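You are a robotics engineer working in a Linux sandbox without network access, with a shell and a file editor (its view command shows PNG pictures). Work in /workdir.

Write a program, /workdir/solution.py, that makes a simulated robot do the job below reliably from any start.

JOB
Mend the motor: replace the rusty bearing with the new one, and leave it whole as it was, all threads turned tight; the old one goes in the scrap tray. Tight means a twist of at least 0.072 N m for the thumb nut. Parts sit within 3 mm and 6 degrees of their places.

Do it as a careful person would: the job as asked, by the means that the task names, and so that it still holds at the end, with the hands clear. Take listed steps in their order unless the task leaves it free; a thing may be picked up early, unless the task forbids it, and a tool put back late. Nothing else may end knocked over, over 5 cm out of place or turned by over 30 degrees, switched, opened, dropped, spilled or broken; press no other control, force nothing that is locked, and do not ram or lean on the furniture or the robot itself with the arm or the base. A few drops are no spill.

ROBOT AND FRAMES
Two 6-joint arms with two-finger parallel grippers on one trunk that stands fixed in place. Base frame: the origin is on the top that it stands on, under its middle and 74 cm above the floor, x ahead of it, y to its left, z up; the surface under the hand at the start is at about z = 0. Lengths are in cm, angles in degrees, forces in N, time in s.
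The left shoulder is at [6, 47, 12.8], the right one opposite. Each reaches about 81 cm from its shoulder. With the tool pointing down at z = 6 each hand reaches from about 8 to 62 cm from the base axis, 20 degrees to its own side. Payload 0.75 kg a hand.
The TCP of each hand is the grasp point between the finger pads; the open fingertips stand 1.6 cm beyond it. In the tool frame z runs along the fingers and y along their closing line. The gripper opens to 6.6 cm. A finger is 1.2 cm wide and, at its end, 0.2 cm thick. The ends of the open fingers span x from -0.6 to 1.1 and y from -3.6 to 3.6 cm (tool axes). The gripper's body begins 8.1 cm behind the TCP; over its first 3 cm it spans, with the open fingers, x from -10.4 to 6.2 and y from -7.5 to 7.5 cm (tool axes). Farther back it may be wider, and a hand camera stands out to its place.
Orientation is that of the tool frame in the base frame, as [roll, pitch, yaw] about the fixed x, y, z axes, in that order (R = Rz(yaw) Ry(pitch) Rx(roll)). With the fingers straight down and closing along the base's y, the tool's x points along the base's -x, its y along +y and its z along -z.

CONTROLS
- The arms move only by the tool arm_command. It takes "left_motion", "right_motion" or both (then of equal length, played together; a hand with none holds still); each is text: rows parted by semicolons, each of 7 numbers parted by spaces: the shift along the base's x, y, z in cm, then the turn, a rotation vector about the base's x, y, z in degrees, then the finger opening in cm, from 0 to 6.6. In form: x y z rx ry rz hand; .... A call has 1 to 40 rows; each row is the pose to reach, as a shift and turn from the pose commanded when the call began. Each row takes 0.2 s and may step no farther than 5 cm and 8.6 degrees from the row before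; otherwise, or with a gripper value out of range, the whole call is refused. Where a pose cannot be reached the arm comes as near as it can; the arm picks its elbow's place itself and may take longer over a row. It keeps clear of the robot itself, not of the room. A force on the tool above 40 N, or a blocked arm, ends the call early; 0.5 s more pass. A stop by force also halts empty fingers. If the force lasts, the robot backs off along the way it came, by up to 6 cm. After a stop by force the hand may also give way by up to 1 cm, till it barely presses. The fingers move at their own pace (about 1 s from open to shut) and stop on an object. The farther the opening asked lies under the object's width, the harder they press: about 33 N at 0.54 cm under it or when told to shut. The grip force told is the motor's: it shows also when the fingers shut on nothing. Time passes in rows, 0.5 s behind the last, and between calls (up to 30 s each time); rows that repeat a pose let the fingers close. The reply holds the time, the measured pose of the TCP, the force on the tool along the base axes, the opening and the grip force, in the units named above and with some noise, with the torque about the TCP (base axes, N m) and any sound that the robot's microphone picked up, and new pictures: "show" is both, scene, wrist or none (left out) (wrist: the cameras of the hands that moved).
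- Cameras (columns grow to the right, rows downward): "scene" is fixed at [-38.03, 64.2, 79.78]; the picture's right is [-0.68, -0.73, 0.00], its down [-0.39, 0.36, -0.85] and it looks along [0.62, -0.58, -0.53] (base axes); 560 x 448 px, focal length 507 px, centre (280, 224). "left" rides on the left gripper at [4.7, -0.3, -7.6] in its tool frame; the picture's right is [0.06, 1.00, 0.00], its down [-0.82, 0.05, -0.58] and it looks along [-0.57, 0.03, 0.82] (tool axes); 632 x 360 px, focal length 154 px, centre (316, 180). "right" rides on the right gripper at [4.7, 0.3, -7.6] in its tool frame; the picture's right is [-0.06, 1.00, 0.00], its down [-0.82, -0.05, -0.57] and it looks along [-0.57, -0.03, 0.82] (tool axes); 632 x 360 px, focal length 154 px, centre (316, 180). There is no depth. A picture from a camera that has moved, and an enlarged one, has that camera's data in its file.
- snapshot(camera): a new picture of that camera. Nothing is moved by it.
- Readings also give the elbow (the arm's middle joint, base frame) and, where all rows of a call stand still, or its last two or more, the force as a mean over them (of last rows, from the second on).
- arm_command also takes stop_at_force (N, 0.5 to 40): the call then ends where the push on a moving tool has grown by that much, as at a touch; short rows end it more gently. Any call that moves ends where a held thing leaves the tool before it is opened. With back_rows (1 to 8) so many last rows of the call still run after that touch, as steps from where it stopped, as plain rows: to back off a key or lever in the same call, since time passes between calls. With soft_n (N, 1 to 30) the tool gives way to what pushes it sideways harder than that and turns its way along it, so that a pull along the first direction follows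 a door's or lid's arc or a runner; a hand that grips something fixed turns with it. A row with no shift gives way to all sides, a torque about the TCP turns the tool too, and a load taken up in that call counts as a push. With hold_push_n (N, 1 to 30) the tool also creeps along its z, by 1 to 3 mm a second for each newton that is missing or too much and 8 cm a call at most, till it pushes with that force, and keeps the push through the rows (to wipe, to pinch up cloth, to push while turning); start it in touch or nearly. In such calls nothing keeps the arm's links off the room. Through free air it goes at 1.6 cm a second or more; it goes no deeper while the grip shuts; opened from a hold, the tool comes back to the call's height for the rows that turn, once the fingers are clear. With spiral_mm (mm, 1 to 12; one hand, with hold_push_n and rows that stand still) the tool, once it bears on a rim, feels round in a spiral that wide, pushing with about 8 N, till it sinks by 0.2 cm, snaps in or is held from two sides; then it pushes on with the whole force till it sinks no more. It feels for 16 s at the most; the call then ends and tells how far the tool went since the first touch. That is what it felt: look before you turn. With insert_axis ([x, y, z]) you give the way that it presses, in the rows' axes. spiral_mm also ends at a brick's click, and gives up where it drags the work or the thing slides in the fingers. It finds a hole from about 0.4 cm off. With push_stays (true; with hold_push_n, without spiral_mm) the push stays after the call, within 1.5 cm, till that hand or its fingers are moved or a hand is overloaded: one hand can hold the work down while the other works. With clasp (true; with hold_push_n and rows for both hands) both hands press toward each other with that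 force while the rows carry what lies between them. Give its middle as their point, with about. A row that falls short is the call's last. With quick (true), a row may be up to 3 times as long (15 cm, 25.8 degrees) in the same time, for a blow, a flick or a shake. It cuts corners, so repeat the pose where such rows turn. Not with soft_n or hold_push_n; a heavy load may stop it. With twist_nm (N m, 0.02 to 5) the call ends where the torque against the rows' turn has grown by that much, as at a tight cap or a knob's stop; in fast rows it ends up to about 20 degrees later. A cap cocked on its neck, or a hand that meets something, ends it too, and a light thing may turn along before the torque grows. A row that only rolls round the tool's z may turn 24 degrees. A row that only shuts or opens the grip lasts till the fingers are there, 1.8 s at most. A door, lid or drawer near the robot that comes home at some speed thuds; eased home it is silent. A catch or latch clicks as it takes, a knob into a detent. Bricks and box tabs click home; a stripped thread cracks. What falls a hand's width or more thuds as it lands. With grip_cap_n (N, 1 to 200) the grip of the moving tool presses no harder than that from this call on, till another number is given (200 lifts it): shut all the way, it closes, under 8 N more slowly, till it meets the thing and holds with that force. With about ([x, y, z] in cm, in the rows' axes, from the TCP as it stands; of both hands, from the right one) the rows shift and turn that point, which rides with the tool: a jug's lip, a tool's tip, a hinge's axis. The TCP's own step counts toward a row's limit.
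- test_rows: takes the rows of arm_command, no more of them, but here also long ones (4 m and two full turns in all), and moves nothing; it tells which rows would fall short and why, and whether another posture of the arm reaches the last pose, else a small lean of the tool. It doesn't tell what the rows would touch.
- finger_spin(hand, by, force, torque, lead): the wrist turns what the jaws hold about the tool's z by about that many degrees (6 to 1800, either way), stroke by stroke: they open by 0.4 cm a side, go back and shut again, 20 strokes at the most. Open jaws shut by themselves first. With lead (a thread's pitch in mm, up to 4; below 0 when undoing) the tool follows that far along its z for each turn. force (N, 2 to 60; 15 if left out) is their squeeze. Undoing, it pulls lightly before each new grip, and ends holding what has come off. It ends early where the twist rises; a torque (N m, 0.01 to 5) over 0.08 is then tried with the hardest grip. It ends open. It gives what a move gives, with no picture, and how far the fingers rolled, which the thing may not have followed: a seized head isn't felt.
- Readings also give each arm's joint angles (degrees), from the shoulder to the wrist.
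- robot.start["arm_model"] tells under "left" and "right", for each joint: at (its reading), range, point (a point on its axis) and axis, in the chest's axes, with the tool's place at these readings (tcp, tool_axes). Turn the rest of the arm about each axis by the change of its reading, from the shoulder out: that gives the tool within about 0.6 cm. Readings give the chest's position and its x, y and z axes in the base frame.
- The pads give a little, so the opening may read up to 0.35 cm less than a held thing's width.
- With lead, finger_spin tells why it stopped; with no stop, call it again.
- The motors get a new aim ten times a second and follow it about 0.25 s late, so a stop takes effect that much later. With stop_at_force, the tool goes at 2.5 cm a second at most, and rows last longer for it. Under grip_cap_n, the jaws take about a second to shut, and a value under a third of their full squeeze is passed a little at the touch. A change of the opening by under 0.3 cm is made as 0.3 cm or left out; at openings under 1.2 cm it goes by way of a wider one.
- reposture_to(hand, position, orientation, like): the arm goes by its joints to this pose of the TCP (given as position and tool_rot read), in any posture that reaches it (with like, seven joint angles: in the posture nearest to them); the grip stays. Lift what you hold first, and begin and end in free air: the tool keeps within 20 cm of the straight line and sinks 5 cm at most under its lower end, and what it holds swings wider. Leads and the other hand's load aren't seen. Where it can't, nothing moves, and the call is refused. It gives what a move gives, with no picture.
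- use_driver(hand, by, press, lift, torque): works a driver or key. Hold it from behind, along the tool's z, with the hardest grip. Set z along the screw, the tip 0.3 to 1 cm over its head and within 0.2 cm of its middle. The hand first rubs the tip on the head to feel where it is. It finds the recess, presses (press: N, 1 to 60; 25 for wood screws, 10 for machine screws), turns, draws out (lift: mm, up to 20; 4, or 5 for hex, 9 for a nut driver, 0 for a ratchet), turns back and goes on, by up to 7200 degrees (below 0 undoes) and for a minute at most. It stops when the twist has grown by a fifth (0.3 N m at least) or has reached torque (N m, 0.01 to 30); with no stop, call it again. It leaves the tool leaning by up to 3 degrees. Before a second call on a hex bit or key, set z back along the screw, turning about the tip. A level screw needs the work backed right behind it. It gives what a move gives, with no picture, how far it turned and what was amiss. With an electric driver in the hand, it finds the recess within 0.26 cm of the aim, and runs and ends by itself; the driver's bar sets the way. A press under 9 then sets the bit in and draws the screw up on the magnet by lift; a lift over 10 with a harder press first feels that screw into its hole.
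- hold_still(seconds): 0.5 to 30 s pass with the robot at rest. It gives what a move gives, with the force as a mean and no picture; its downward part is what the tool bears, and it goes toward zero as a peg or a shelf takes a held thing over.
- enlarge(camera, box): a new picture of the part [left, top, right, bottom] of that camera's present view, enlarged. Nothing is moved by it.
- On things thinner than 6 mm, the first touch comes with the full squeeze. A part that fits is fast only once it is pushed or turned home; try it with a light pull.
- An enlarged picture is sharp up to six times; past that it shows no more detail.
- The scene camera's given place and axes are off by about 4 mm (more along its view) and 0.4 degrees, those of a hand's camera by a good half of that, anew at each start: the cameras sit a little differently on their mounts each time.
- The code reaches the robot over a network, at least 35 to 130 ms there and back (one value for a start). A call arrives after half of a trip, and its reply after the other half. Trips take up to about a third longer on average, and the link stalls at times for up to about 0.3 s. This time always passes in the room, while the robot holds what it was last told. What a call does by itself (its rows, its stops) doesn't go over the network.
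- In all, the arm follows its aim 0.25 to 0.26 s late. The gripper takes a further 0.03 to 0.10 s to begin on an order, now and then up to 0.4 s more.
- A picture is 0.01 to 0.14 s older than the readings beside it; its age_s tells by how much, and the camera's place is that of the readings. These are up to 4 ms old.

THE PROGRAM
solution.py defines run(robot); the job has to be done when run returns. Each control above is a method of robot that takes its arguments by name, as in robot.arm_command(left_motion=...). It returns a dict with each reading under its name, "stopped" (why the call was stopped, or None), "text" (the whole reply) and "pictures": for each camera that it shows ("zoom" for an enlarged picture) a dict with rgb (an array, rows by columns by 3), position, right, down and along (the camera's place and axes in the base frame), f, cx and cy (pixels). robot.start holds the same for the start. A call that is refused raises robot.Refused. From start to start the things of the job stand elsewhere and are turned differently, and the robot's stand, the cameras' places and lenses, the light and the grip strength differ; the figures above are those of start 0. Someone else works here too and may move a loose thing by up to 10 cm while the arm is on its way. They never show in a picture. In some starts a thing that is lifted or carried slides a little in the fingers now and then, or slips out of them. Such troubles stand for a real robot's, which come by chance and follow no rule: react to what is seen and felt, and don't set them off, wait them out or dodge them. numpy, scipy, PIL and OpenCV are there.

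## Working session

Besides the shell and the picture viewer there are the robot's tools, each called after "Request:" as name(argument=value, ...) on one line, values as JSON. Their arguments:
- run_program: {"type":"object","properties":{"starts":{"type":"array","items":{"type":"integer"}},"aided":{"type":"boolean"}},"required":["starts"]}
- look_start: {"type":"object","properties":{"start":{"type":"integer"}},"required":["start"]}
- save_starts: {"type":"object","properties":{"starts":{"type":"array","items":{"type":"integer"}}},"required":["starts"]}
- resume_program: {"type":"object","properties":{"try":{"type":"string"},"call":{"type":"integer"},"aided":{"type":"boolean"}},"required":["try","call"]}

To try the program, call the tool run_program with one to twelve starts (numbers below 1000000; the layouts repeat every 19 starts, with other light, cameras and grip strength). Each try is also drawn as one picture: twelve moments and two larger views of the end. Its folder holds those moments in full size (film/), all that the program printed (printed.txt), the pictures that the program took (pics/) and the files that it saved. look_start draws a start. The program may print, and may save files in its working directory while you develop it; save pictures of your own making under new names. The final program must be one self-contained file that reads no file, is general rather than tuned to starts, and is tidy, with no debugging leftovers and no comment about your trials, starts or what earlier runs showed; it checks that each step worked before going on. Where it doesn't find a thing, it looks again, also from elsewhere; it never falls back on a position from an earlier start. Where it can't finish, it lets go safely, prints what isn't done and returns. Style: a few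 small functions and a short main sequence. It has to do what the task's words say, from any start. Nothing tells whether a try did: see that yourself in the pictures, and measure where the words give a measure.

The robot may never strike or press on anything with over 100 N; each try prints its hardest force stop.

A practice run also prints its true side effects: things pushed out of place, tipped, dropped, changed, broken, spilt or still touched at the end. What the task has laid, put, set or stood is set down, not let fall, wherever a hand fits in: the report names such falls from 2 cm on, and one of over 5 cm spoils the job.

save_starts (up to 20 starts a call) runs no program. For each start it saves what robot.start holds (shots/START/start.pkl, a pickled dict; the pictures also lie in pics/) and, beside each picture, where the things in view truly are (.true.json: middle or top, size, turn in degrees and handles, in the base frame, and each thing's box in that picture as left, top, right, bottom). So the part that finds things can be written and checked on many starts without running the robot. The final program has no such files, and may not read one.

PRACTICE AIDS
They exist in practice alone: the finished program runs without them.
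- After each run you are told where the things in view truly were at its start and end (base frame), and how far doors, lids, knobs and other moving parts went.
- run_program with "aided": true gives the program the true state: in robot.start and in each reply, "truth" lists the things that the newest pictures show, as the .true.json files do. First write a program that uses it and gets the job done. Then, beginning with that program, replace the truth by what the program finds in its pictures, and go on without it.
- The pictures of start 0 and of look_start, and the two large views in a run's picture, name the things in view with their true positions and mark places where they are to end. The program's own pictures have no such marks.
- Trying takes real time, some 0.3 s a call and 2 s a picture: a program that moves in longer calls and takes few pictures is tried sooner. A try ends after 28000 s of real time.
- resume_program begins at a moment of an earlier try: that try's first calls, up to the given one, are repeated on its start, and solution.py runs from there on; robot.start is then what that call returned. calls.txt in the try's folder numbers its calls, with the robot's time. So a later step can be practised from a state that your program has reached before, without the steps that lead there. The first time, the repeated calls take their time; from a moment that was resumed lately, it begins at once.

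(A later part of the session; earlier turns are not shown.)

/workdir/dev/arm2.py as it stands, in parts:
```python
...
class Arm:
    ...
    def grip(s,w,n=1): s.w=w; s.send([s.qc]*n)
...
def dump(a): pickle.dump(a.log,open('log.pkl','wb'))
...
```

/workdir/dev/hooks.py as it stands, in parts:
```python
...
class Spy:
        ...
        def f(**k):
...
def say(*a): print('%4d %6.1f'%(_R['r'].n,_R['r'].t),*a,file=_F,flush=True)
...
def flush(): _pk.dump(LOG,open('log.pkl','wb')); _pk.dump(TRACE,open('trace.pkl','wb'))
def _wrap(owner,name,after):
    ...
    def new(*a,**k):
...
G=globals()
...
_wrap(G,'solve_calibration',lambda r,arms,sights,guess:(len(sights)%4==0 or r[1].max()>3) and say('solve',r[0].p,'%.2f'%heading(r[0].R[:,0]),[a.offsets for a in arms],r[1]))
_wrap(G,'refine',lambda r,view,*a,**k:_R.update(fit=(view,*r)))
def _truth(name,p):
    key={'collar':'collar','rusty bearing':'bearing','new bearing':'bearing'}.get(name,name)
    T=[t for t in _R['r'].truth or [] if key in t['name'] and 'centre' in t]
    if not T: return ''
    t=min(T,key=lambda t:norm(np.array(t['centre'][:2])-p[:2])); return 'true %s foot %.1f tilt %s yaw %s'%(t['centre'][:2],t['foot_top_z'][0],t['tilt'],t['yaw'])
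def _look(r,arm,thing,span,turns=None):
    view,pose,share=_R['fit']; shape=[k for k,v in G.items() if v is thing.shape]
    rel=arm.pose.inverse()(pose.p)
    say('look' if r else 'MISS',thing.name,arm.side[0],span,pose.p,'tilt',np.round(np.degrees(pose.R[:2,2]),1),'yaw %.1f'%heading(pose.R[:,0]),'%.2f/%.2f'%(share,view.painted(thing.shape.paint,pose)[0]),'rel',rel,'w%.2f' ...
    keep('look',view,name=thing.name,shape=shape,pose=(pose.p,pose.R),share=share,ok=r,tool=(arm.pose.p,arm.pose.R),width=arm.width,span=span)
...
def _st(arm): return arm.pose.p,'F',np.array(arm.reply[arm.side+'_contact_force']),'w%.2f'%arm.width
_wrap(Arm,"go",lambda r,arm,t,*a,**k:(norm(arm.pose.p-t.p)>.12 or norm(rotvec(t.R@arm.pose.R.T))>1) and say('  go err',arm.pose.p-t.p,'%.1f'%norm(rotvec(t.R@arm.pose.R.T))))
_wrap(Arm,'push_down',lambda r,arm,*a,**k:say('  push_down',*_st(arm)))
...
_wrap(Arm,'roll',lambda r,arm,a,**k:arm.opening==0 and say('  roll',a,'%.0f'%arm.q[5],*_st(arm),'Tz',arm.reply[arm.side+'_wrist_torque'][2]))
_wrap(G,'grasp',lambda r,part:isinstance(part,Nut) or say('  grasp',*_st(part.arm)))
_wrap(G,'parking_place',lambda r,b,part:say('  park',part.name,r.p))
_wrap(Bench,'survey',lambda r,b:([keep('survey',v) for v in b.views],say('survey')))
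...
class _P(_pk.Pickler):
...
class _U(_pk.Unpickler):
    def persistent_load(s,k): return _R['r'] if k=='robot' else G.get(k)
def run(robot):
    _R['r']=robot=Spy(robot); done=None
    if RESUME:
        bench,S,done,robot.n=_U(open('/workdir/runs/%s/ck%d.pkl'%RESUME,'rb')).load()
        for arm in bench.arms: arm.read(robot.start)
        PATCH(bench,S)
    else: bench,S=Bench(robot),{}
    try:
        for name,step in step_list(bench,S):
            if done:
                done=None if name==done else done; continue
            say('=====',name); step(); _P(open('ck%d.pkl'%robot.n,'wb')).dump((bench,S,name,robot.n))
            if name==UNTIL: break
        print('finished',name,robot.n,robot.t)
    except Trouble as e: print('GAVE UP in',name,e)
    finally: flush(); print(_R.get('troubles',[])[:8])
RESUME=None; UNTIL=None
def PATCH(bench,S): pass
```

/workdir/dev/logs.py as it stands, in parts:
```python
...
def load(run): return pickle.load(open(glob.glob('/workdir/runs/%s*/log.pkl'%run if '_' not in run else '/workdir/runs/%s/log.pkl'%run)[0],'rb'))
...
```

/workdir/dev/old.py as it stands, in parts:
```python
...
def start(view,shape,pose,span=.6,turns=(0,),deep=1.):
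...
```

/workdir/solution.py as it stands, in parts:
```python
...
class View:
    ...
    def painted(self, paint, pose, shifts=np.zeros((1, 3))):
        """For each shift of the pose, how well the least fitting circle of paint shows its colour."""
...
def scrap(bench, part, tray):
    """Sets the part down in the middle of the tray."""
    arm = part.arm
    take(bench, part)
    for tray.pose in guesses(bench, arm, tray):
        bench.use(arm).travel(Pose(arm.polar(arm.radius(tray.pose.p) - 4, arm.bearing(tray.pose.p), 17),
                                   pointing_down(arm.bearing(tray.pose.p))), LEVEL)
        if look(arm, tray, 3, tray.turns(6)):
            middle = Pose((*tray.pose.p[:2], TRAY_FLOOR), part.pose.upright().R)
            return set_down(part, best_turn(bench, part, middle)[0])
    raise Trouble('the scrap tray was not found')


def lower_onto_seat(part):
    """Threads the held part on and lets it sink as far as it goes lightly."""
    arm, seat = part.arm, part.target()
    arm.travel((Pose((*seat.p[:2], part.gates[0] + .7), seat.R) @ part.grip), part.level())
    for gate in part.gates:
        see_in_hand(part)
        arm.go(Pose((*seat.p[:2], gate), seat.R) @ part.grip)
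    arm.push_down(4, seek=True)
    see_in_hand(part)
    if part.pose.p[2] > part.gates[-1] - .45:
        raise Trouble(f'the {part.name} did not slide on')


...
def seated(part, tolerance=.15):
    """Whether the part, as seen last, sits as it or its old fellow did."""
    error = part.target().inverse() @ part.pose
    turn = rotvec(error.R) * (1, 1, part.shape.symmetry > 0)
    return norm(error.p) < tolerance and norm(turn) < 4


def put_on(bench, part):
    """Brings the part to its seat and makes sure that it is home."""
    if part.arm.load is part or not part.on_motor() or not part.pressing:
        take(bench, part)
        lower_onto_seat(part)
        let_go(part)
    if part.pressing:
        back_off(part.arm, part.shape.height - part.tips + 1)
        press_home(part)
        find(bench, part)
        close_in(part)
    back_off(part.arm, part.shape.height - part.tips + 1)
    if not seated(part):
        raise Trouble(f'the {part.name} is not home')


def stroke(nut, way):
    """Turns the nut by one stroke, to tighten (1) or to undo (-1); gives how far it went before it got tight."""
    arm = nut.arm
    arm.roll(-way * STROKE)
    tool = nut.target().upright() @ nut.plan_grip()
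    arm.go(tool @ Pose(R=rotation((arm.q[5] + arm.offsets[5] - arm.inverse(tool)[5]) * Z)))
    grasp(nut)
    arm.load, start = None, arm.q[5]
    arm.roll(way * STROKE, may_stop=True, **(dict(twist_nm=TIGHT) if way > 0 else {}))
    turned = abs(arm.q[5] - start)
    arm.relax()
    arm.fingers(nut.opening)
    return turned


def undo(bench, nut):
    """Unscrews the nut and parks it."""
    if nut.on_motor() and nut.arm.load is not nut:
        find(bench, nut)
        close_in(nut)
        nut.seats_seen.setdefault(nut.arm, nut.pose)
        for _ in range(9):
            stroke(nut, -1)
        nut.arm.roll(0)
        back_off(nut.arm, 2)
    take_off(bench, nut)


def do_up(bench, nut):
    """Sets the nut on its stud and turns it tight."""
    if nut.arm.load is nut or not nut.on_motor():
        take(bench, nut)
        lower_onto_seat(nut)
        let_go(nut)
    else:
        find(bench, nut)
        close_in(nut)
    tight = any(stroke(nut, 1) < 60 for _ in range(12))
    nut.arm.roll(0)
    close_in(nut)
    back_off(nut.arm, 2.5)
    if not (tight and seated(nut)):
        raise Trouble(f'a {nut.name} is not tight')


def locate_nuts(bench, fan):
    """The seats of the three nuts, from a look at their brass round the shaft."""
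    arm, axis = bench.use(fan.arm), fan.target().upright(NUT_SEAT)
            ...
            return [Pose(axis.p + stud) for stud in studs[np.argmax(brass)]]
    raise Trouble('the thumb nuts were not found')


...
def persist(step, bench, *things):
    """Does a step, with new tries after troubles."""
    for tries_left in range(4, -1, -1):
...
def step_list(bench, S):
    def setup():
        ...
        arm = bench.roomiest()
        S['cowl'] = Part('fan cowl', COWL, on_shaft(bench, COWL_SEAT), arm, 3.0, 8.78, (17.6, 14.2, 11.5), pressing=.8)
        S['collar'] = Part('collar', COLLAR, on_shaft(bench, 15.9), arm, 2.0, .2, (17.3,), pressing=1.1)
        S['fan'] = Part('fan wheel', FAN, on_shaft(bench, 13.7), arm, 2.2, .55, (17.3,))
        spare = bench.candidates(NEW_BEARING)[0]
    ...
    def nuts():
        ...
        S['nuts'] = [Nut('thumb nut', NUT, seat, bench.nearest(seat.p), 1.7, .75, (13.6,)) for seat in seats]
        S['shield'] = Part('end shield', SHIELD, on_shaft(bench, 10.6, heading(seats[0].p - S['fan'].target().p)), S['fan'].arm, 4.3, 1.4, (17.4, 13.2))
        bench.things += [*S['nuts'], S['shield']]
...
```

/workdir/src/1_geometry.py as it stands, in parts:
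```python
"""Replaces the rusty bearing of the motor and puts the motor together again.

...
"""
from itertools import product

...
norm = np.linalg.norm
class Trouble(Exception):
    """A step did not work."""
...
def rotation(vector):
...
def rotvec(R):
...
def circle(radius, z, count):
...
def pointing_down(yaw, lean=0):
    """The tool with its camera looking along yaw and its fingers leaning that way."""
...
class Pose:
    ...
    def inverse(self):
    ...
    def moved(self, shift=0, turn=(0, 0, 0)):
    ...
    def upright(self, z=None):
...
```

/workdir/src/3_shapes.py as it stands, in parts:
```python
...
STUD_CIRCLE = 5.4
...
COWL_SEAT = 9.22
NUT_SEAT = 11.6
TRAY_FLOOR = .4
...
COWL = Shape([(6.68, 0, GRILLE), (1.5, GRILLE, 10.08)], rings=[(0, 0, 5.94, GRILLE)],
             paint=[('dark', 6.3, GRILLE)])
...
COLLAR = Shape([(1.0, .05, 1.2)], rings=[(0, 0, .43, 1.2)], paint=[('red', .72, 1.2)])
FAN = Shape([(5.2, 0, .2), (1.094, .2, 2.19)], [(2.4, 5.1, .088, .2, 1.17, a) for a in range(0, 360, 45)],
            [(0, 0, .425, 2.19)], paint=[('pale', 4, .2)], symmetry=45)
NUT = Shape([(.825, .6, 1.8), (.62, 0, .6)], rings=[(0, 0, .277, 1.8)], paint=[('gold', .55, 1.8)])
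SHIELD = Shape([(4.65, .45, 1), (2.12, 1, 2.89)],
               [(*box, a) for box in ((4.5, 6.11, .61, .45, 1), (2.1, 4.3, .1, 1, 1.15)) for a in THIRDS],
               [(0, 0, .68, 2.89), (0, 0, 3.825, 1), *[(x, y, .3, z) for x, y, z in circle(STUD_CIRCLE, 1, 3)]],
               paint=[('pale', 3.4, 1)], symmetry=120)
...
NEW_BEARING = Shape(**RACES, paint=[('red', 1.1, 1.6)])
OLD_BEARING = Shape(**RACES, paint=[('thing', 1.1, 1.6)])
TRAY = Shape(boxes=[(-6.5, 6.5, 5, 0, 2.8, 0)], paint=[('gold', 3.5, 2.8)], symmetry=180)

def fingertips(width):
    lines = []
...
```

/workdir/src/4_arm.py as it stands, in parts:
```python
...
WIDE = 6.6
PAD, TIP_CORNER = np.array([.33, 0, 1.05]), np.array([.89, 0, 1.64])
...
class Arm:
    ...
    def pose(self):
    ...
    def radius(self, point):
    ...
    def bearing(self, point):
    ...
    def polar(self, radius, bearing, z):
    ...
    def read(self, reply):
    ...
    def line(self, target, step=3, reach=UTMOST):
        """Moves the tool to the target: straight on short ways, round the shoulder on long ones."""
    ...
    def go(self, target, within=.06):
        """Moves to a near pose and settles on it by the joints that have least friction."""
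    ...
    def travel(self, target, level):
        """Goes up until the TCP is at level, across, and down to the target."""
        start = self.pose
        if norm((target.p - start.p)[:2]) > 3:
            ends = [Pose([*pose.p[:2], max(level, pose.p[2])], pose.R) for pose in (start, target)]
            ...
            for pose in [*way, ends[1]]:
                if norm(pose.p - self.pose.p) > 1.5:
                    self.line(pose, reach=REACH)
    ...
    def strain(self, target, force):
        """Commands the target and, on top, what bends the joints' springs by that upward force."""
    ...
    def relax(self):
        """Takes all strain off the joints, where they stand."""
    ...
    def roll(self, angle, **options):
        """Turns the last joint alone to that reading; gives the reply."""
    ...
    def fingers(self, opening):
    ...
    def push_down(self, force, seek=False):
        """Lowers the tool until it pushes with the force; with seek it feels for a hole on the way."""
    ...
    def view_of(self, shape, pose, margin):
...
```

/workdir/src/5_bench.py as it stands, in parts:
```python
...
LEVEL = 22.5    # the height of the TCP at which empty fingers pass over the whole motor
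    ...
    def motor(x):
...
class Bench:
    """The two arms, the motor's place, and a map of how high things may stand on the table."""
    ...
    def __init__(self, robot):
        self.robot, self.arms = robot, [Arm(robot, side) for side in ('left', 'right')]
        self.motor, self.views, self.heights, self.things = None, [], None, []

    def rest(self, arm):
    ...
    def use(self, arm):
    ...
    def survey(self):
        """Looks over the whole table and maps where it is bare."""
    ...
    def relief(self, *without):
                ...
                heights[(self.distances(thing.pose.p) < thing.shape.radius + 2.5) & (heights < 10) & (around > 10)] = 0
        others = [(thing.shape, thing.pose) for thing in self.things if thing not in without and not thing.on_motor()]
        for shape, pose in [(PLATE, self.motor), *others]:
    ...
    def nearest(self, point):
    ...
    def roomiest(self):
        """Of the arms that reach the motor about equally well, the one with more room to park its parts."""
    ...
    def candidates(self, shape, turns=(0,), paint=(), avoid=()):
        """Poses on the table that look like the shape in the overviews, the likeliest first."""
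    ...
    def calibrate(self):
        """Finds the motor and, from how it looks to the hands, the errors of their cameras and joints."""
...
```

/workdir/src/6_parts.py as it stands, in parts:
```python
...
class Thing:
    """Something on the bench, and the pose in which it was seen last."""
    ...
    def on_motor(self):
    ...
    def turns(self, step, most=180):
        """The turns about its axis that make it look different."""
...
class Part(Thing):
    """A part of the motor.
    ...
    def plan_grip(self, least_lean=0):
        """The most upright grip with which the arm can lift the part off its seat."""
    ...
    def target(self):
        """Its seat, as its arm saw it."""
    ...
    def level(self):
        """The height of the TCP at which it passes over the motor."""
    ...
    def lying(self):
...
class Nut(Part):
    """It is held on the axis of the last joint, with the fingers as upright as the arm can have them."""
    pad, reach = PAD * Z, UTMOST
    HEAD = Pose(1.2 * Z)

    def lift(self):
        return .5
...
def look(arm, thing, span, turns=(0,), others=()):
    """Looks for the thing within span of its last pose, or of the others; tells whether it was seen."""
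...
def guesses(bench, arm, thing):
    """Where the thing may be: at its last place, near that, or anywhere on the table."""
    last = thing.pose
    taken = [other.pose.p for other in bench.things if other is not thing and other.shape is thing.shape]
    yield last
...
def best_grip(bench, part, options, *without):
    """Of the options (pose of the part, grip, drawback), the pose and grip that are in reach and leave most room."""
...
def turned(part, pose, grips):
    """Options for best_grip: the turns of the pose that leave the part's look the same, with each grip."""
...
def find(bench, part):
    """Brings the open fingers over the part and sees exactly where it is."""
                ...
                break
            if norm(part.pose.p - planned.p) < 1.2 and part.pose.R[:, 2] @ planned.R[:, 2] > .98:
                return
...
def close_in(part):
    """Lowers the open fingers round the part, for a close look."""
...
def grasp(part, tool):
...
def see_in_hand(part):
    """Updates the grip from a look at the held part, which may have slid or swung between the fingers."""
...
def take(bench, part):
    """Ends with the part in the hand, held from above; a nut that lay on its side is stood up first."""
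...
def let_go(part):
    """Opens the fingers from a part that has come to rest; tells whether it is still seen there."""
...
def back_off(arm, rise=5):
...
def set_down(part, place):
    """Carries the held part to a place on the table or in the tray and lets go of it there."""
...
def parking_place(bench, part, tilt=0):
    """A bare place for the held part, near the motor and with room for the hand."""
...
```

```bash
cd /workdir && cat > src/7_job.py <<'E'
# ---------------------------------------------------------------- the steps of the job

STROKE = 160      # the last joint turns a nut between minus and plus this angle
THREAD = 2750     # how far a nut is turned to be surely off its thread
TIGHT = .11       # N m


def on_shaft(bench, z, turn=0):
    return Pose(bench.motor.p + z * Z, rotation(turn * Z))


def first_candidate(bench, shape, turns=(0,)):
    return next(iter(bench.candidates(shape, turns)), Pose(bench.motor.p - 15 * X))


def prepare(bench):
    """Finds the motor, the tray and the new bearing, and shares the parts out between the arms."""
    bench.calibrate()
    bench.survey()
    tray, spare, arm = first_candidate(bench, TRAY, range(0, 180, 10)), first_candidate(bench, NEW_BEARING), bench.roomiest()
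    bench.add(Thing('scrap tray', TRAY, tray),
              Part('fan cowl', COWL, on_shaft(bench, COWL_SEAT), arm, 3.0, 8.78, (17.7, 14.2, 11.5), pressing=.8),
              Part('collar', COLLAR, on_shaft(bench, 15.9), arm, 2.0, .3, (17.5,), pressing=1.1),
              Part('fan wheel', FAN, on_shaft(bench, 13.7), arm, 2.2, .55, (17.5,)),
              Part('rusty bearing', OLD_BEARING, on_shaft(bench, 11.4), bench.nearest(tray.p), 3.2, -.1, (17.6,), pressing=1.6),
              Part('new bearing', NEW_BEARING, on_shaft(bench, 11.4), bench.nearest(spare.p), 3.2, .25, (17.6, 14.1), pressing=1.6))
    bench.things['new bearing'].pose = spare


def locate_nuts(bench, fan):
    """Finds the three nuts, and so the turn of the end shield, from a look at their brass round the shaft."""
    arm, axis = bench.use(fan.arm), fan.target().upright(NUT_SEAT)
    bearing, arm.opening = arm.bearing(axis.p), WIDE
    for back in (4, 7, 2):
        arm.travel(Pose(arm.polar(arm.radius(axis.p) - back, bearing, LEVEL), pointing_down(bearing, 10)), LEVEL)
        view = arm.view_of(SHIELD, axis, 1.5)
        brass, turn = max((view.painted(NUT.paint, axis, studs(turn)).sum(), turn) for turn in range(-60, 60, 2))
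        if brass > 1.2:
            return bench.add(Part('end shield', SHIELD, on_shaft(bench, 10.6, turn), arm, 4.3, 1.4, (17.6, 13.3)),
                             *[Nut(name, NUT, Pose(seat), bench.nearest(seat), 1.7, .75, (13.8,))
                               for name, seat in zip(NUTS, axis.p + studs(turn))])
    raise Trouble('the thumb nuts were not found')


def take_off(bench, part):
    take(bench, part)
    set_down(part, parking_place(bench, part))


def measure_seat(bench, old, new):
    """Has the arm that will fit the new bearing see where the old one sits."""
    scrapper, old.arm = old.arm, new.arm
    try:
        find(bench, old)
        close_in(old)
        new.seats_seen[new.arm] = old.pose
        back_off(new.arm, 6)
    finally:
        old.arm = scrapper


def scrap(bench, part, tray):
    """Sets the part down in the middle of the tray."""
    arm = bench.use(part.arm)
    take(bench, part)
    for tray.pose in guesses(bench, arm, tray):
        for rise in (12, 5):
            middle = Pose((*tray.pose.p[:2], TRAY_FLOOR), part.pose.upright().R)
            place = best_grip(bench, part, turned(part, middle, [part.grip]), tray)
            if not place:
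                break
            arm.travel((place[0] @ part.grip).moved(rise * Z), part.level())
            if not look(arm, tray, 3, tray.turns(6)):
                break
        else:
            set_down(part, Pose((*tray.pose.p[:2], TRAY_FLOOR), place[0].R))
            if look(arm, tray, 1, tray.turns(3, 6)) and look(arm, part, 1) and norm((part.pose.p - tray.pose.p)[:2]) < 3.5:
                return
            raise Trouble(f'the {part.name} is not in the tray')
    raise Trouble('the scrap tray was not found')


def lower_onto_seat(part):
    """Threads the held part on and lets it sink as far as it goes lightly."""
    arm, seat = part.arm, part.target()
    arm.travel((Pose((*seat.p[:2], part.gates[0] + .7), seat.R) @ part.grip), part.level())
    for gate in part.gates:
        see_in_hand(part)
        arm.go(Pose((*seat.p[:2], gate), seat.R) @ part.grip)
    arm.push_down(4, seek=True)
    see_in_hand(part)
    if part.pose.p[2] > part.gates[-1] - .7:
        raise Trouble(f'the {part.name} did not slide on')


def press_home(part):
    """Presses on the top of a push fit with both fingertips until it snaps or goes no farther."""
    arm, seat = part.arm, part.target()
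    R = (seat.upright() @ part.plan_grip(3)).R
    home = Pose(seat(part.shape.height * Z) - R @ TIP_CORNER, R)
    above = home.moved((part.pose.p[2] - seat.p[2] + .6) * Z)
    arm.line(above.moved(.5 * Z))
    arm.fingers(part.pressing)
    arm.go(above, within=.08)
    for force in range(4, 41, 3):
        before = arm.pose.p[2]
        reply = arm.strain(Pose((*home.p[:2], max(before - .3, home.p[2] - .1)), R), -force)
        ended = force > 24 and before - .03 < arm.pose.p[2] < home.p[2] + .35 and part.shape is NEW_BEARING
        if ended or reply['stopped'] or 'snap' in str(reply.get('heard')):
            break
    arm.relax()
    arm.line(above)
    part.pose = seat


def seated(part):
    """Whether the part, as seen last, sits as it or its old fellow did."""
    error = part.target().inverse() @ part.pose
    turn = rotvec(error.R) * (1, 1, part.shape.symmetry > 0)
    return norm(error.p[:2]) < .25 and abs(error.p[2]) < .18 and norm(turn) < 4.5


def put_on(bench, part):
    """Brings the part to its seat and makes sure that it is home."""
    take(bench, part)
    lower_onto_seat(part)
    let_go(part)
    if part.pressing:
        back_off(part.arm, part.shape.height - part.tips + 1)
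        press_home(part)
        find(bench, part)
        close_in(part)
    back_off(part.arm, part.shape.height - part.tips + 1)
    if not seated(part):
        raise Trouble(f'the {part.name} is not home')


def on_stud(bench, nut):
    """Whether the nut stands on its stud; if so, the open fingers are round it."""
    if nut.arm.load is nut or not nut.on_motor():
        return False
    find(bench, nut)
    if nut.lying() or norm(nut.pose.p - nut.target().p) > 1.2:
        return False
    close_in(nut)
    nut.seats_seen.setdefault(nut.arm, nut.pose)
    return True


def stroke(nut, way):
    """Turns the nut by one stroke, to tighten (1) or to undo (-1); gives how far it went before it got tight."""
    arm = nut.arm
    arm.roll(-way * STROKE)
    tool = nut.target().upright() @ nut.plan_grip()
    grasp(nut, tool @ Pose(R=rotation((arm.q[5] + arm.offsets[5] - arm.inverse(tool)[5]) * Z)))
    arm.load, start = None, arm.q[5]
    arm.roll(way * STROKE, may_stop=True, **(dict(twist_nm=TIGHT) if way > 0 else {}))
    angle = abs(arm.q[5] - start)
    arm.relax()
    arm.fingers(nut.opening)
    return angle


def undo(bench, nut):
    """Unscrews the nut and parks it."""
    if on_stud(bench, nut):
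        nut.unwound = min(nut.unwound, THREAD - 600)
        for _ in range(14):
            if nut.unwound < THREAD:
                nut.unwound += stroke(nut, -1)
        nut.arm.roll(0)
        back_off(nut.arm, 2)
    take_off(bench, nut)


def do_up(bench, nut):
    """Sets the nut on its stud and turns it tight."""
    if not on_stud(bench, nut):
        take(bench, nut)
        lower_onto_seat(nut)
        let_go(nut)
    tight = any(stroke(nut, 1) < 60 for _ in range(12))
    nut.arm.roll(0)
    close_in(nut)
    back_off(nut.arm, 2.5)
    if not (tight and seated(nut)):
        raise Trouble(f'the {nut.name} is not tight')


def withdraw(bench):
    for arm in bench.arms:
        bench.rest(arm)


def recover(bench):
    """After a trouble: takes the strain off the arms, notes what they lost, opens empty hands and lifts them clear."""
    for arm in bench.arms:
        arm.relax()
        part = arm.load
        if part and arm.width < part.width - .5:
            lost = arm.pose @ part.grip.inverse()
            arm.load, part.pose = None, part.target() if norm((lost.p - part.seat.p)[:2]) < 2.5 else lost.upright(0)
        if not arm.load and arm.opening < arm.width:
            arm.fingers(min(arm.width + 1.3, WIDE))
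        if arm.pose.p[2] < LEVEL - 1:
            back_off(arm, min(LEVEL - arm.pose.p[2], 8))


def persist(bench, step, *names):
    """Does a step, with new tries after troubles."""
    for tries_left in range(4, -1, -1):
        try:
            if tries_left < 4:
                recover(bench)
            return step(bench, *[bench.things[name] for name in names])
        except (Trouble, bench.robot.Refused):
            if not tries_left:
                raise


def give_up(bench):
    """Sets down what the hands hold and takes them away."""
    with suppress(Trouble, bench.robot.Refused):
        recover(bench)
        for part in [arm.load for arm in bench.arms if arm.load]:
            set_down(part, parking_place(bench, part))
        withdraw(bench)


E
cat > src/8_main.py <<'E'
NUTS = 'first thumb nut', 'second thumb nut', 'third thumb nut'
STEPS = [('find the motor', prepare),
         *[(f'take off the {name}', take_off, name) for name in ('fan cowl', 'collar', 'fan wheel')],
         ('find the thumb nuts', locate_nuts, 'fan wheel'),
         *[(f'undo the {name}', undo, name) for name in NUTS],
         ('take off the end shield', take_off, 'end shield'),
         ('see how the bearing sits', measure_seat, 'rusty bearing', 'new bearing'),
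         ('put the rusty bearing in the scrap tray', scrap, 'rusty bearing', 'scrap tray'),
         *[(f'fit the {name}', put_on, name) for name in ('new bearing', 'end shield')],
         *[(f'do up the {name}', do_up, name) for name in NUTS],
         *[(f'fit the {name}', put_on, name) for name in ('fan wheel', 'collar', 'fan cowl')],
         ('take the hands away', withdraw)]


def run(robot):
    bench = Bench(robot)
    for done, (_, *step) in enumerate(STEPS):
        try:
            persist(bench, *step)
        except (Trouble, robot.Refused) as trouble:
            give_up(bench)
            print(f'Stopped: {trouble}. Not done:', '; '.join(words for words, *_ in STEPS[done:]))
            return
    print('The motor has its new bearing and is whole again.')
E
python3 - <<'E'
def sub(p,a,b,new):
    s=open(p).read(); i=s.index(a); j=s.index(b,i) if b else len(s); open(p,'w').write(s[:i]+new+s[j:])
def rep(p,a,b):
    s=open(p).read(); assert s.count(a)==1,(p,a,s.count(a)); open(p,'w').write(s.replace(a,b))
open('dev/ed.py','w').write('''def sub(p,a,b,new):
    s=open(p).read(); i=s.index(a); j=s.index(b,i) if b else len(s); open(p,'w').write(s[:i]+new+s[j:])
def rep(p,a,b):
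    s=open(p).read(); assert s.count(a)==1,(p,a,s.count(a)); open(p,'w').write(s.replace(a,b))
''')
rep('src/1_geometry.py','from itertools import product','from contextlib import suppress\nfrom itertools import product')
rep('src/3_shapes.py','def fingertips(width):','def studs(turn):\n    return circle(STUD_CIRCLE, 0, 3) @ rotation(turn * Z).T\n\n\ndef fingertips(width):')
rep('src/3_shapes.py',"paint=[('gold', .55, 1.8)])","paint=[('gold', .55, 1.4)])")
p='src/5_bench.py'
rep(p,'None, [], None, []\n','None, [], None, {}\n\n    def add(self, *things):\n        self.things.update({thing.name: thing for thing in things})\n')
rep(p,"for thing in self.things if thing not in without and not thing.on_motor()]","for thing in self.things.values()\n                  if thing not in without and not thing.on_motor()]")
p='src/6_parts.py'
rep(p,'for other in bench.things if','for other in bench.things.values() if')
rep(p,"    HEAD = Pose(1.2 * Z)\n","    HEAD = Pose(1.2 * Z)\n    unwound = 0\n")
rep(p,"part.pose.R[:, 2] @ planned.R[:, 2] > .98","norm(rotvec(part.pose.R @ planned.R.T)) < 12")
rep('src/4_arm.py',"        if norm((target.p - start.p)[:2]) > 3:","        if norm((target.p - start.p)[:2]) > 3 or norm(rotvec(target.R @ start.R.T)) > 25:")
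rep('src/4_arm.py',"                if norm(pose.p - self.pose.p) > 1.5:","                if norm(pose.p - self.pose.p) > 1.5 or norm(rotvec(pose.R @ self.pose.R.T)) > 25:")
p='dev/hooks.py'
rep(p,'def _look(r,arm,thing,span,turns=None):\n    view,pose,share=_R[\'fit\'];','def _look(r,arm,thing,span,turns=None,others=None):\n    view,pose,share=max(_R.pop("fits"),key=lambda f:f[2]);')
rep(p,"_wrap(G,'refine',lambda r,view,*a,**k:_R.update(fit=(view,*r)))","_wrap(G,'fit',lambda r,view,*a,**k:_R.setdefault('fits',[]).append((view,*r)))")
rep(p,"key={'collar':'collar','rusty bearing':'bearing','new bearing':'bearing'}.get(name,name)","key={'rusty bearing':'bearing','new bearing':'bearing'}.get(name,'nut' if 'nut' in name else name)")
rep(p,"_wrap(G,'grasp',lambda r,part:","_wrap(G,'grasp',lambda r,part,tool:")
rep(p,"lambda r,b,part:say('  park'","lambda r,b,part,**k:say('  park'")
rep(p,"norm(arm.pose.p-t.p)>.12 or norm(rotvec(t.R@arm.pose.R.T))>1)","norm(arm.pose.p-t.p)>k.get('within',.06)+.12 or norm(rotvec(t.R@arm.pose.R.T))>2)")
sub(p,'def run(robot):',None,'''def run(robot):
    _R['r']=robot=Spy(robot); first=0
    if RESUME:
        bench,first,robot.n=_U(open('/workdir/runs/%s/ck%d.pkl'%RESUME,'rb')).load()
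        for arm in bench.arms: arm.read(robot.start)
        PATCH(bench)
    else: bench=Bench(robot)
    try:
        for k,(name,step,*names) in list(enumerate(STEPS))[first:]:
            say('=====',k,name); persist(bench,G[step.__name__],*names); _P(open('ck%d.pkl'%robot.n,'wb')).dump((bench,k+1,robot.n))
            if str(k)==UNTIL: break
        print('finished',name,robot.n,robot.t)
    except (Trouble,robot.Refused) as e: print('GAVE UP in',name,e); give_up(bench)
    finally: flush(); print(_R.get('troubles',[])[:6])
RESUME=None; UNTIL=None
def PATCH(bench): pass
''')
E
dev/b.sh - && python3 -m pyflakes solution.py 2>/dev/null | head
```

```text
1320 lines
```

Request:
run_program(starts=[0,6,7], aided=true)

```text
start 0: the program ran to its end; ended at 873 s after 654 calls; force stops 2, the hardest at 52 N; side effects: mo worn on the floor; mo worn was dropped, not set down; picture: runs/039_start0/film.png
truly, at the start (base frame, cm): new bearing middle [9.5, -6.6, 0.8], turned -85.0 degrees; fan wheel middle [25.0, -1.0, 14.8], turned -90.0 degrees; fan cowl middle [25.0, -1.0, 14.3], turned -90.0 degrees; scrap tray top [22.8, -25.6, 0.4], turned 146.0 degrees; scrap tray middle [22.8, -25.6, 1.4], turned 146.0 degrees; leaflet middle [49.1, -6.4, 13.3], turned -87.0 degrees
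truly, at the end (base frame, cm): new bearing middle [9.5, -6.6, 0.8], turned -85.0 degrees; end shield middle [42.6, 33.2, 1.5], turned -41.0 degrees; fan wheel middle [9.5, 21.7, 1.1], turned -105.0 degrees; thumb nut middle [10.0, -14.5, 0.9], turned -79.0 degrees; thumb nut middle [-0.8, 17.8, 0.9], turned -122.0 degrees; fan collar middle [12.4, 11.3, 0.6], turned -101.0 degrees; fan cowl middle [27.3, 22.5, 5.1], turned -71.0 degrees; scrap tray top [22.8, -25.6, 0.4], turned 146.0 degrees; scrap tray middle [22.8, -25.6, 1.4], turned 146.0 degrees; leaflet middle [49.1, -6.4, 13.3], turned -87.0 degrees
GAVE UP in put the rusty bearing in the scrap tray stopped in row 1 (right hand): the force on the tool passed its limit at 45 N (the readings are from after the stop); the commanded pose is now the measured one
['535 the scrap tray was not found', '573 the scrap tray was not found', '581 stopped in row 13 (right hand): the held thing lef', '626 stopped in row 1 (right hand): the force on the to', '646 stopped in row 1 (right hand): the force on the to']

start 6: the program ran to its end; ended at 785 s after 616 calls; force stops 0; side effects: mo worn is still touched; picture: runs/039_start6/film.png
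truly, at the start (base frame, cm): new bearing middle [44.2, -11.0, 0.8], turned -172.0 degrees; fan wheel middle [35.0, -1.0, 14.8], turned -90.0 degrees; fan cowl middle [35.0, -1.0, 14.3], turned -90.0 degrees; scrap tray top [33.0, -25.4, 0.4], turned 60.0 degrees; scrap tray middle [33.0, -25.4, 1.4], turned 60.0 degrees; leaflet middle [61.5, 0.2, 13.3], turned -89.0 degrees
truly, at the end (base frame, cm): new bearing middle [44.2, -11.0, 0.8], turned -172.0 degrees; end shield middle [8.9, 15.4, 1.5], turned -119.0 degrees; fan wheel middle [15.5, 1.2, 1.1], turned -111.0 degrees; thumb nut middle [20.3, -10.8, 0.9], turned 0.0 degrees; thumb nut middle [20.1, 15.9, 0.9], turned -109.0 degrees; thumb nut middle [21.8, -16.6, 0.9], turned -100.0 degrees; fan collar middle [21.8, 9.1, 0.6], turned -99.0 degrees; fan cowl middle [35.0, 22.9, 5.1], turned -71.0 degrees; rusty bearing middle [12.9, -14.6, 3.9], turned -68.0 degrees; scrap tray top [33.0, -25.4, 0.4], turned 60.0 degrees; scrap tray middle [33.0, -25.4, 1.4], turned 60.0 degrees
GAVE UP in put the rusty bearing in the scrap tray the rusty bearing is not in the hand
['99 the fan cowl is not in the hand', '499 stopped in row 8 (left hand): the held thing left ', '590 the scrap tray was not found', '596 the rusty bearing is not in the hand', '601 the rusty bearing is not in the hand', '605 the rusty bearing is not in the hand']

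start 7: the program ran to its end; ended at 831 s after 630 calls; force stops 1, the hardest at 40 N; side effects: mo worn is still touched; picture: runs/039_start7/film.png
truly, at the start (base frame, cm): new bearing middle [22.4, 17.4, 0.8], turned -71.0 degrees; fan wheel middle [20.0, 4.0, 14.8], turned -90.0 degrees; thumb nut middle [25.4, 4.0, 12.5], turned -90.0 degrees; thumb nut middle [17.3, 8.7, 12.5], turned -90.0 degrees; fan cowl middle [20.0, 4.0, 14.3], turned -90.0 degrees; scrap tray top [25.9, -15.0, 0.4], turned 114.0 degrees; scrap tray middle [25.9, -15.0, 1.4], turned 114.0 degrees; leaflet middle [46.6, 7.2, 13.3], turned -90.0 degrees
truly, at the end (base frame, cm): new bearing middle [22.4, 17.4, 0.8], turned -71.0 degrees; end shield middle [45.8, 49.7, 1.5], turned -13.0 degrees; fan wheel middle [33.5, 37.2, 1.1], turned -37.0 degrees; thumb nut middle [15.2, 23.7, 0.9], turned -109.0 degrees; thumb nut middle [25.2, 27.9, 0.9], turned -78.0 degrees; thumb nut middle [8.0, -10.4, 0.9], turned -83.0 degrees; fan collar middle [20.9, 22.9, 0.6], turned -74.0 degrees; fan cowl middle [-1.4, 18.0, 5.1], turned -118.0 degrees; rusty bearing middle [-3.5, -30.4, 21.6], turned -81.0 degrees; scrap tray top [25.9, -15.0, 0.4], turned 114.0 degrees; scrap tray middle [25.9, -15.0, 1.4], turned 114.0 degrees; leaflet middle [46.6, 7.2, 13.3], turned -90.0 degrees
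GAVE UP in put the rusty bearing in the scrap tray stopped in row 2 (right hand): the arm was blocked (upper arm on something outside); the commanded pose is now the measured one
['561 the scrap tray was not found', '604 stopped in row 26 (right hand): the arm was blocke', '610 stopped in row 4 (right hand): the arm was blocked', '617 stopped in row 5 (right hand): the force on the to', '624 stopped in row 2 (right hand): the arm was blocked', '630 stopped in row 2 (right hand): the arm was blocked']
```

```bash
cd /workdir && for s in 0 6 7; do echo "--- $s"; awk '/===== 10/{f=1} f' runs/039_start$s/log.txt | cut -c1-190 | head -42; done
```

```text
--- 0
 472  637.0 ===== 10 put the rusty bearing in the scrap tray
 474  637.8 look rusty bearing r 2 [25.47 -0.57 11.55] tilt [-0.3 -0.8] yaw -0.0 0.79/1.00 rel [ 0.4  -0.01  4.98] w4.54 true [25.0, -1.0] foot 11.4 tilt 0 yaw -90.0
 476  639.3 look rusty bearing r 0.5 [25.48 -0.51 11.53] tilt [-0.1 -0.5] yaw -0.0 0.79/1.00 rel [ 0.19 -0.04  1.87] w4.54 true [25.0, -1.0] foot 11.4 tilt 0 yaw -90.0
 486  647.4   grasp [25.61 -0.21 13.09] F [2.9 6.1 0. ] w3.09
 487  648.5   strain 8 13.59 [25.59 -0.23 13.44] F [ -4.7  -9.6 -20.5] w3.09
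 488  649.3   strain 8 14.09 [25.62 -0.22 13.83] F [ -6.2 -10.2 -20.4] w3.09
 489  650.3   strain 8 14.59 [25.61 -0.22 14.33] F [ -5.5 -11.3 -20.2] w3.09
 490  651.0   strain 8 15.09 [25.63 -0.22 14.72] F [ -4.4  -7.6 -18.3] w3.09
 491  651.8   strain 8 15.59 [25.7  -0.12 15.71] F [ 0.1  0.2 -4.6] w3.09
 493  653.5 look rusty bearing r 0.4 [25.54 -0.66 18.64] tilt [-0.6 -1.1] yaw 0.2 0.82/1.00 rel [ 0.35 -0.01  1.59] w3.09 true [25.0, -1.1] foot 18.5 tilt 1 yaw -90.0
 501  664.1 MISS scrap tray r 3 [ 17.49 -34.49   0.93] tilt [-0.1 -0. ] yaw 139.8 0.00/0.00 rel [-4.62  0.53 12.11] w3.09 true [22.8, -25.6] foot 0.0 tilt 0 yaw 146.0
 526  696.5 survey
 530  703.4 MISS scrap tray r 3 [ 27.69 -27.66  -1.22] tilt [-0.2  0.4] yaw -33.4 0.41/0.75 rel [ 2.05  1.18 15.45] w3.07 true [22.8, -25.6] foot 0.0 tilt 0 yaw 146.0
 535  711.9 MISS scrap tray r 3 [ 23.43 -14.19  -0.23] tilt [0.1 0.1] yaw -178.9 0.00/0.08 rel [ 2.11  0.16 14.61] w3.07 true [22.8, -25.6] foot 0.0 tilt 0 yaw 146.0
 535  711.9 TROUBLE the scrap tray was not found
 540  716.7 look rusty bearing r 0.4 [ 23.03 -16.05  20.26] tilt [0.  0.1] yaw -165.1 0.88/1.00 rel [ 0.35 -0.01  1.79] w3.07 true [22.3, -16.5] foot 20.2 tilt 0 yaw 112.0
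 570  765.6 survey
 573  777.0 MISS scrap tray r 3 [ 26.86 -22.89   0.73] tilt [ 0.1 -0. ] yaw 53.9 0.24/0.55 rel [-0.93  1.3  13.75] w3.07 true [22.8, -25.6] foot 0.0 tilt 0 yaw 146.0
 573  777.0 TROUBLE the scrap tray was not found
 577  780.8 look rusty bearing r 0.4 [ 27.54 -21.24  19.4 ] tilt [0.4 0.3] yaw 135.1 0.84/1.00 rel [ 0.35 -0.01  2.73] w3.07 true [26.7, -21.7] foot 19.4 tilt 0 yaw 55.0
 579  786.4 STOP arm_command stopped in row 13 (right hand): the held thing left the tool; the commanded pose is now the measured one
 579  786.4 HEARD thud, thud, thud
 581  788.2 TROUBLE stopped in row 13 (right hand): the held thing left the tool; the commanded pose is now the measured one
 609  826.0 survey
 613  833.5 look rusty bearing r 2 [ 9.96 -6.12  0.11] tilt [-0.1 -0.6] yaw 15.0 0.87/1.00 rel [0.28 0.26 5.67] w4.51 true [9.5, -6.6] foot 0.0 tilt 0 yaw -85.0
 615  835.3 look rusty bearing r 2 [ 9.98 -6.08  0.19] tilt [ 0.1 -0.6] yaw 15.0 0.81/1.00 rel [ 1.52 -0.12  4.79] w4.51 true [9.5, -6.6] foot 0.0 tilt 0 yaw -85.0
 617  836.7 look rusty bearing r 0.5 [ 9.97 -6.1   0.17] tilt [-0.1 -0.7] yaw 15.0 0.77/1.00 rel [0.92 0.   2.14] w4.51 true [9.5, -6.6] foot 0.0 tilt 0 yaw -85.0
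 624  842.5 STOP arm_command stopped in row 1 (right hand): the force on the tool passed its limit at 52 N (the readings are from after the stop); the commanded pose is now the measured one
 626  844.3 TROUBLE stopped in row 1 (right hand): the force on the tool passed its limit at 52 N (the readings are from after the stop); the commanded pose is now the measured one
 632  849.6 look rusty bearing r 2 [ 9.98 -6.07  0.16] tilt [ 0.  -0.7] yaw 15.0 0.83/1.00 rel [ 1.83 -0.01  5.43] w4.51 true [9.5, -6.6] foot 0.0 tilt 0 yaw -85.0
 634  851.1 look rusty bearing r 0.5 [ 9.95 -6.06  0.16] tilt [-0.  -0.7] yaw 15.0 0.82/1.00 rel [ 1.03 -0.05  2.04] w4.51 true [9.5, -6.6] foot 0.0 tilt 0 yaw -85.0
 644  859.5 STOP arm_command stopped in row 1 (right hand): the force on the tool passed its limit at 45 N (the readings are from after the stop); the commanded pose is now the measured one
 646  861.3 TROUBLE stopped in row 1 (right hand): the force on the tool passed its limit at 45 N (the readings are from after the stop); the commanded pose is now the measured one
--- 6
 534  690.5 ===== 10 put the rusty bearing in the scrap tray
 536  691.3 look rusty bearing r 2 [34.52 -0.91 11.55] tilt [-0.9 -0.3] yaw -0.0 0.80/1.00 rel [1.29 0.1  5.09] w4.62 true [35.0, -1.0] foot 11.4 tilt 0 yaw -90.0
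 538  692.8 look rusty bearing r 0.5 [34.52 -0.88 11.52] tilt [-0.7 -0.3] yaw -0.0 0.78/0.92 rel [ 0.51 -0.12  2.26] w4.62 true [35.0, -1.0] foot 11.4 tilt 0 yaw -90.0
 541  695.7   grasp [34.59 -0.78 12.98] F [ 0.7 -0.1  1.7] w3.07
 542  697.9   strain 8 13.48 [34.57 -0.77 13.  ] F [ -6.  -11.7 -18.6] w3.07
 543  698.6   strain 8 13.98 [34.52 -0.76 13.5 ] F [ -5.2 -12.2 -20.7] w3.07
 544  699.4   strain 8 14.48 [34.52 -0.78 13.63] F [ -2.   -6.3 -21.2] w3.07
 545  700.2   strain 8 14.98 [34.52 -0.78 14.17] F [ -3.5  -7.8 -20.8] w3.07
 546  700.9   strain 8 15.48 [34.51 -0.78 14.6 ] F [ -3.7  -7.4 -18.9] w3.07
 547  701.7   strain 8 15.98 [34.53 -0.57 15.95] F [-0.2 -3.4 -6.3] w3.07
 549  703.1 look rusty bearing r 0.4 [34.29 -0.84 19.18] tilt [-0.7 -1.4] yaw -0.0 0.81/1.00 rel [ 0.37 -0.01  1.42] w3.07 true [34.8, -0.9] foot 19.0 tilt 1 yaw -90.0
 557  712.7 MISS scrap tray r 3 [ 42.48 -17.97  -0.22] tilt [-0.3 -0.3] yaw -34.1 0.00/0.00 rel [ 1.54  2.58 14.16] w3.07 true [33.0, -25.4] foot 0.0 tilt 0 yaw 60.0
 582  745.9 survey
 586  753.9 MISS scrap tray r 3 [ 28.39 -20.94   0.74] tilt [-0.  0.] yaw -42.4 0.21/0.50 rel [ 3.25 -2.78 13.14] w3.07 true [33.0, -25.4] foot 0.0 tilt 0 yaw 60.0
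 590  759.1 MISS scrap tray r 3 [ 34.46 -14.52   0.03] tilt [-0.  -0.1] yaw 0.1 0.00/0.17 rel [ 4.45  0.03 13.62] w3.07 true [33.0, -25.4] foot 0.0 tilt 0 yaw 60.0
 590  759.1 TROUBLE the scrap tray was not found
 595  764.5 MISS rusty bearing r 0.4 [ 34.65 -15.83  19.78] tilt [-7.7 18.4] yaw -121.2 0.27/0.92 rel [0.51 0.01 1.38] w3.07 true [35.3, -16.3] foot 18.5 tilt 2 yaw 152.0
 596  764.5 MISS rusty bearing r 1.2 [ 34.71 -15.97  19.17] tilt [-0.1  1.7] yaw -119.7 0.40/1.00 rel [ 0.48 -0.    2.06] w3.07 true [35.3, -16.3] foot 18.5 tilt 2 yaw 152.0
 596  764.5 TROUBLE the rusty bearing is not in the hand
 600  767.8 MISS rusty bearing r 0.4 [ 34.39 -15.77  20.81] tilt [-7.6 18.6] yaw -121.3 0.26/0.92 rel [0.51 0.01 1.38] w3.07 true [35.1, -16.2] foot 19.5 tilt 2 yaw 152.0
 601  767.8 MISS rusty bearing r 1.2 [ 34.42 -15.91  20.22] tilt [1.8 0.9] yaw -119.7 0.33/1.00 rel [ 0.51 -0.    2.01] w3.07 true [35.1, -16.2] foot 19.5 tilt 2 yaw 152.0
 601  767.8 TROUBLE the rusty bearing is not in the hand
 604  770.4 MISS rusty bearing r 0.4 [ 34.22 -15.7   20.85] tilt [-7.6 18.7] yaw -121.0 0.25/0.92 rel [0.51 0.01 1.38] w3.07 true [34.9, -16.2] foot 19.5 tilt 2 yaw 152.0
 605  770.4 MISS rusty bearing r 1.2 [ 34.22 -15.74  20.39] tilt [1.4 1.4] yaw -119.5 0.32/1.00 rel [0.56 0.01 1.85] w3.07 true [34.9, -16.1] foot 19.5 tilt 2 yaw 152.0
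 605  770.4 TROUBLE the rusty bearing is not in the hand
 608  773.0 MISS rusty bearing r 0.4 [ 34.05 -15.59  20.48] tilt [1.6 1.7] yaw -119.1 0.26/1.00 rel [ 0.58 -0.01  1.75] w3.07 true [34.8, -16.0] foot 19.5 tilt 2 yaw 153.0
 609  773.0 MISS rusty bearing r 1.2 [ 34.11 -15.68  20.24] tilt [1.6 0.9] yaw -119.1 0.34/1.00 rel [0.52 0.02 2.01] w3.07 true [34.8, -16.0] foot 19.5 tilt 2 yaw 153.0
 609  773.0 TROUBLE the rusty bearing is not in the hand
 611  775.5   park rusty bearing [ 12.5 -14.5   0. ]
 615  784.9 MISS rusty bearing r 0.4 [ 12.46 -14.81   4.38] tilt [ -3.3 -20.2] yaw 18.9 0.27/0.83 rel [0.54 0.01 1.26] w3.07 true [12.9, -14.6] foot 3.1 tilt 2 yaw -68.0
 616  784.9 MISS rusty bearing r 1.2 [ 12.51 -14.59   3.56] tilt [-0.4 -1.6] yaw 20.8 0.41/1.00 rel [ 0.47 -0.01  2.06] w3.07 true [12.9, -14.6] foot 3.0 tilt 2 yaw -68.0
 616  784.9 TROUBLE the rusty bearing is not in the hand
--- 7
 496  646.6 ===== 10 put the rusty bearing in the scrap tray
 504  660.2 look rusty bearing r 2 [20.03  3.85 11.58] tilt [-0.2 -0.2] yaw -0.0 0.80/1.00 rel [ 1.17 -0.15  5.48] w4.52 true [20.0, 4.0] foot 11.4 tilt 0 yaw -90.0
 506  661.8 look rusty bearing r 0.5 [20.06  3.86 11.58] tilt [-0.3 -0.2] yaw -0.0 0.80/1.00 rel [ 0.49 -0.1   1.89] w4.52 true [20.0, 4.0] foot 11.4 tilt 0 yaw -90.0
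 508  663.9   grasp [20.1   3.97 13.05] F [0.  1.3 2.2] w3.08
 509  665.8   strain 8 13.55 [20.07  3.98 13.17] F [ -2.3  -9.8 -18.9] w3.08
 510  666.6   strain 8 14.05 [20.07  3.98 13.63] F [ -3.4 -11.  -18.2] w3.08
 511  667.6   strain 8 14.55 [20.11  3.98 13.94] F [ -2.   -6.5 -19.1] w3.08
 512  668.5   strain 8 15.05 [20.11  3.97 14.33] F [ -0.8  -5.6 -19.1] w3.08
 513  669.3   strain 8 15.55 [20.08  3.98 14.86] F [ -1.4  -4.8 -14. ] w3.08
 514  670.1   strain 8 16.05 [20.15  4.15 16.25] F [-1.6 -2.1 -6.7] w3.08
 516  671.5 look rusty bearing r 0.4 [20.09  3.78 18.57] tilt [-0.5 -1.1] yaw -0.1 0.80/1.00 rel [ 0.28 -0.01  1.45] w3.08 true [20.0, 3.9] foot 18.3 tilt 1 yaw -90.0
 524  684.4 MISS scrap tray r 3 [21.78 -9.53 -0.81] tilt [0.1 0.2] yaw -0.0 0.00/0.25 rel [ 1.29  0.06 14.97] w3.08 true [25.9, -15.0] foot 0.0 tilt 0 yaw 114.0
 549  717.9 survey
 553  725.4 MISS scrap tray r 3 [ 21.48 -17.19   0.23] tilt [-0.1 -0. ] yaw 115.3 0.00/0.27 rel [-0.08  1.1  14.12] w3.08 true [25.9, -15.0] foot 0.0 tilt 0 yaw 114.0
 557  731.2 MISS scrap tray r 3 [ 28.3  -21.53   0.68] tilt [-0.1  0. ] yaw 110.7 0.00/0.27 rel [-0.91 -1.01 13.6 ] w3.08 true [25.9, -15.0] foot 0.0 tilt 0 yaw 114.0
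 561  739.9 MISS scrap tray r 3 [31.75 -8.94  0.18] tilt [-0.1  0. ] yaw 89.7 0.00/0.25 rel [ 3.86  2.41 13.71] w3.08 true [25.9, -15.0] foot 0.0 tilt 0 yaw 114.0
 561  739.9 TROUBLE the scrap tray was not found
 565  743.8 look rusty bearing r 0.4 [29.44 -6.69 20.44] tilt [-0.3  0.3] yaw 105.1 0.87/1.00 rel [ 0.28 -0.01  1.45] w3.08 true [29.6, -6.4] foot 20.3 tilt 1 yaw 15.0
 567  745.3 MISS scrap tray r 3 [31.72 -8.69  0.5 ] tilt [-0.1  0.1] yaw 89.7 0.00/0.25 rel [ 3.97  2.42 13.4 ] w3.08 true [25.9, -15.0] foot 0.0 tilt 0 yaw 114.0
 595  785.1 survey
 599  794.7 MISS scrap tray r 3 [27.64 -6.22 -0.79] tilt [ 0.2 -0. ] yaw 59.8 0.00/0.17 rel [ 2.91 -2.85 14.23] w3.08 true [25.9, -15.0] foot 0.0 tilt 0 yaw 114.0
 602  806.3 STOP arm_command stopped in row 26 (right hand): the arm was blocked (upper arm on something outside); the commanded pose is now the measured one
 604  808.2 TROUBLE stopped in row 26 (right hand): the arm was blocked (upper arm on something outside); the commanded pose is now the measured one
 607  809.7 look rusty bearing r 0.4 [ -1.47 -30.14  20.19] tilt [-9.1 16.1] yaw -3.6 0.84/1.00 rel [ 0.28 -0.01  1.45] w3.08 true [-1.3, -30.0] foot 19.4 tilt 19 yaw -97.0
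 608  811.4 STOP arm_command stopped in row 4 (right hand): the arm was blocked; the commanded pose is now the measured one
 610  813.3 TROUBLE stopped in row 4 (right hand): the arm was blocked; the commanded pose is now the measured one
 614  815.6 look rusty bearing r 0.4 [ -2.52 -29.97  20.86] tilt [-9.2 14.3] yaw 1.7 0.83/1.00 rel [ 0.28 -0.01  1.45] w3.08 true [-2.4, -29.9] foot 20.2 tilt 18 yaw -91.0
 615  817.4 STOP arm_command stopped in row 5 (right hand): the force on the tool passed its limit at 40 N (the readings are from after the stop); the commanded pose is now the measured one
 617  819.2 TROUBLE stopped in row 5 (right hand): the force on the tool passed its limit at 40 N (the readings are from after the stop); the commanded pose is now the measured one
 621  822.0 look rusty bearing r 0.4 [ -3.72 -30.37  20.26] tilt [-9.5 13.2] yaw 10.1 0.81/1.00 rel [ 0.28 -0.01  1.45] w3.08 true [-3.6, -30.3] foot 19.6 tilt 17 yaw -83.0
 622  823.4 STOP arm_command stopped in row 2 (right hand): the arm was blocked (upper arm on something outside); the commanded pose is now the measured one
 624  825.2 TROUBLE stopped in row 2 (right hand): the arm was blocked (upper arm on something outside); the commanded pose is now the measured one
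 627  827.5   park rusty bearing [  9. -17.   0.]
 628  828.7 STOP arm_command stopped in row 2 (right hand): the arm was blocked (upper arm on something outside); the commanded pose is now the measured one
 630  830.5 TROUBLE stopped in row 2 (right hand): the arm was blocked (upper arm on something outside); the commanded pose is now the measured one
```

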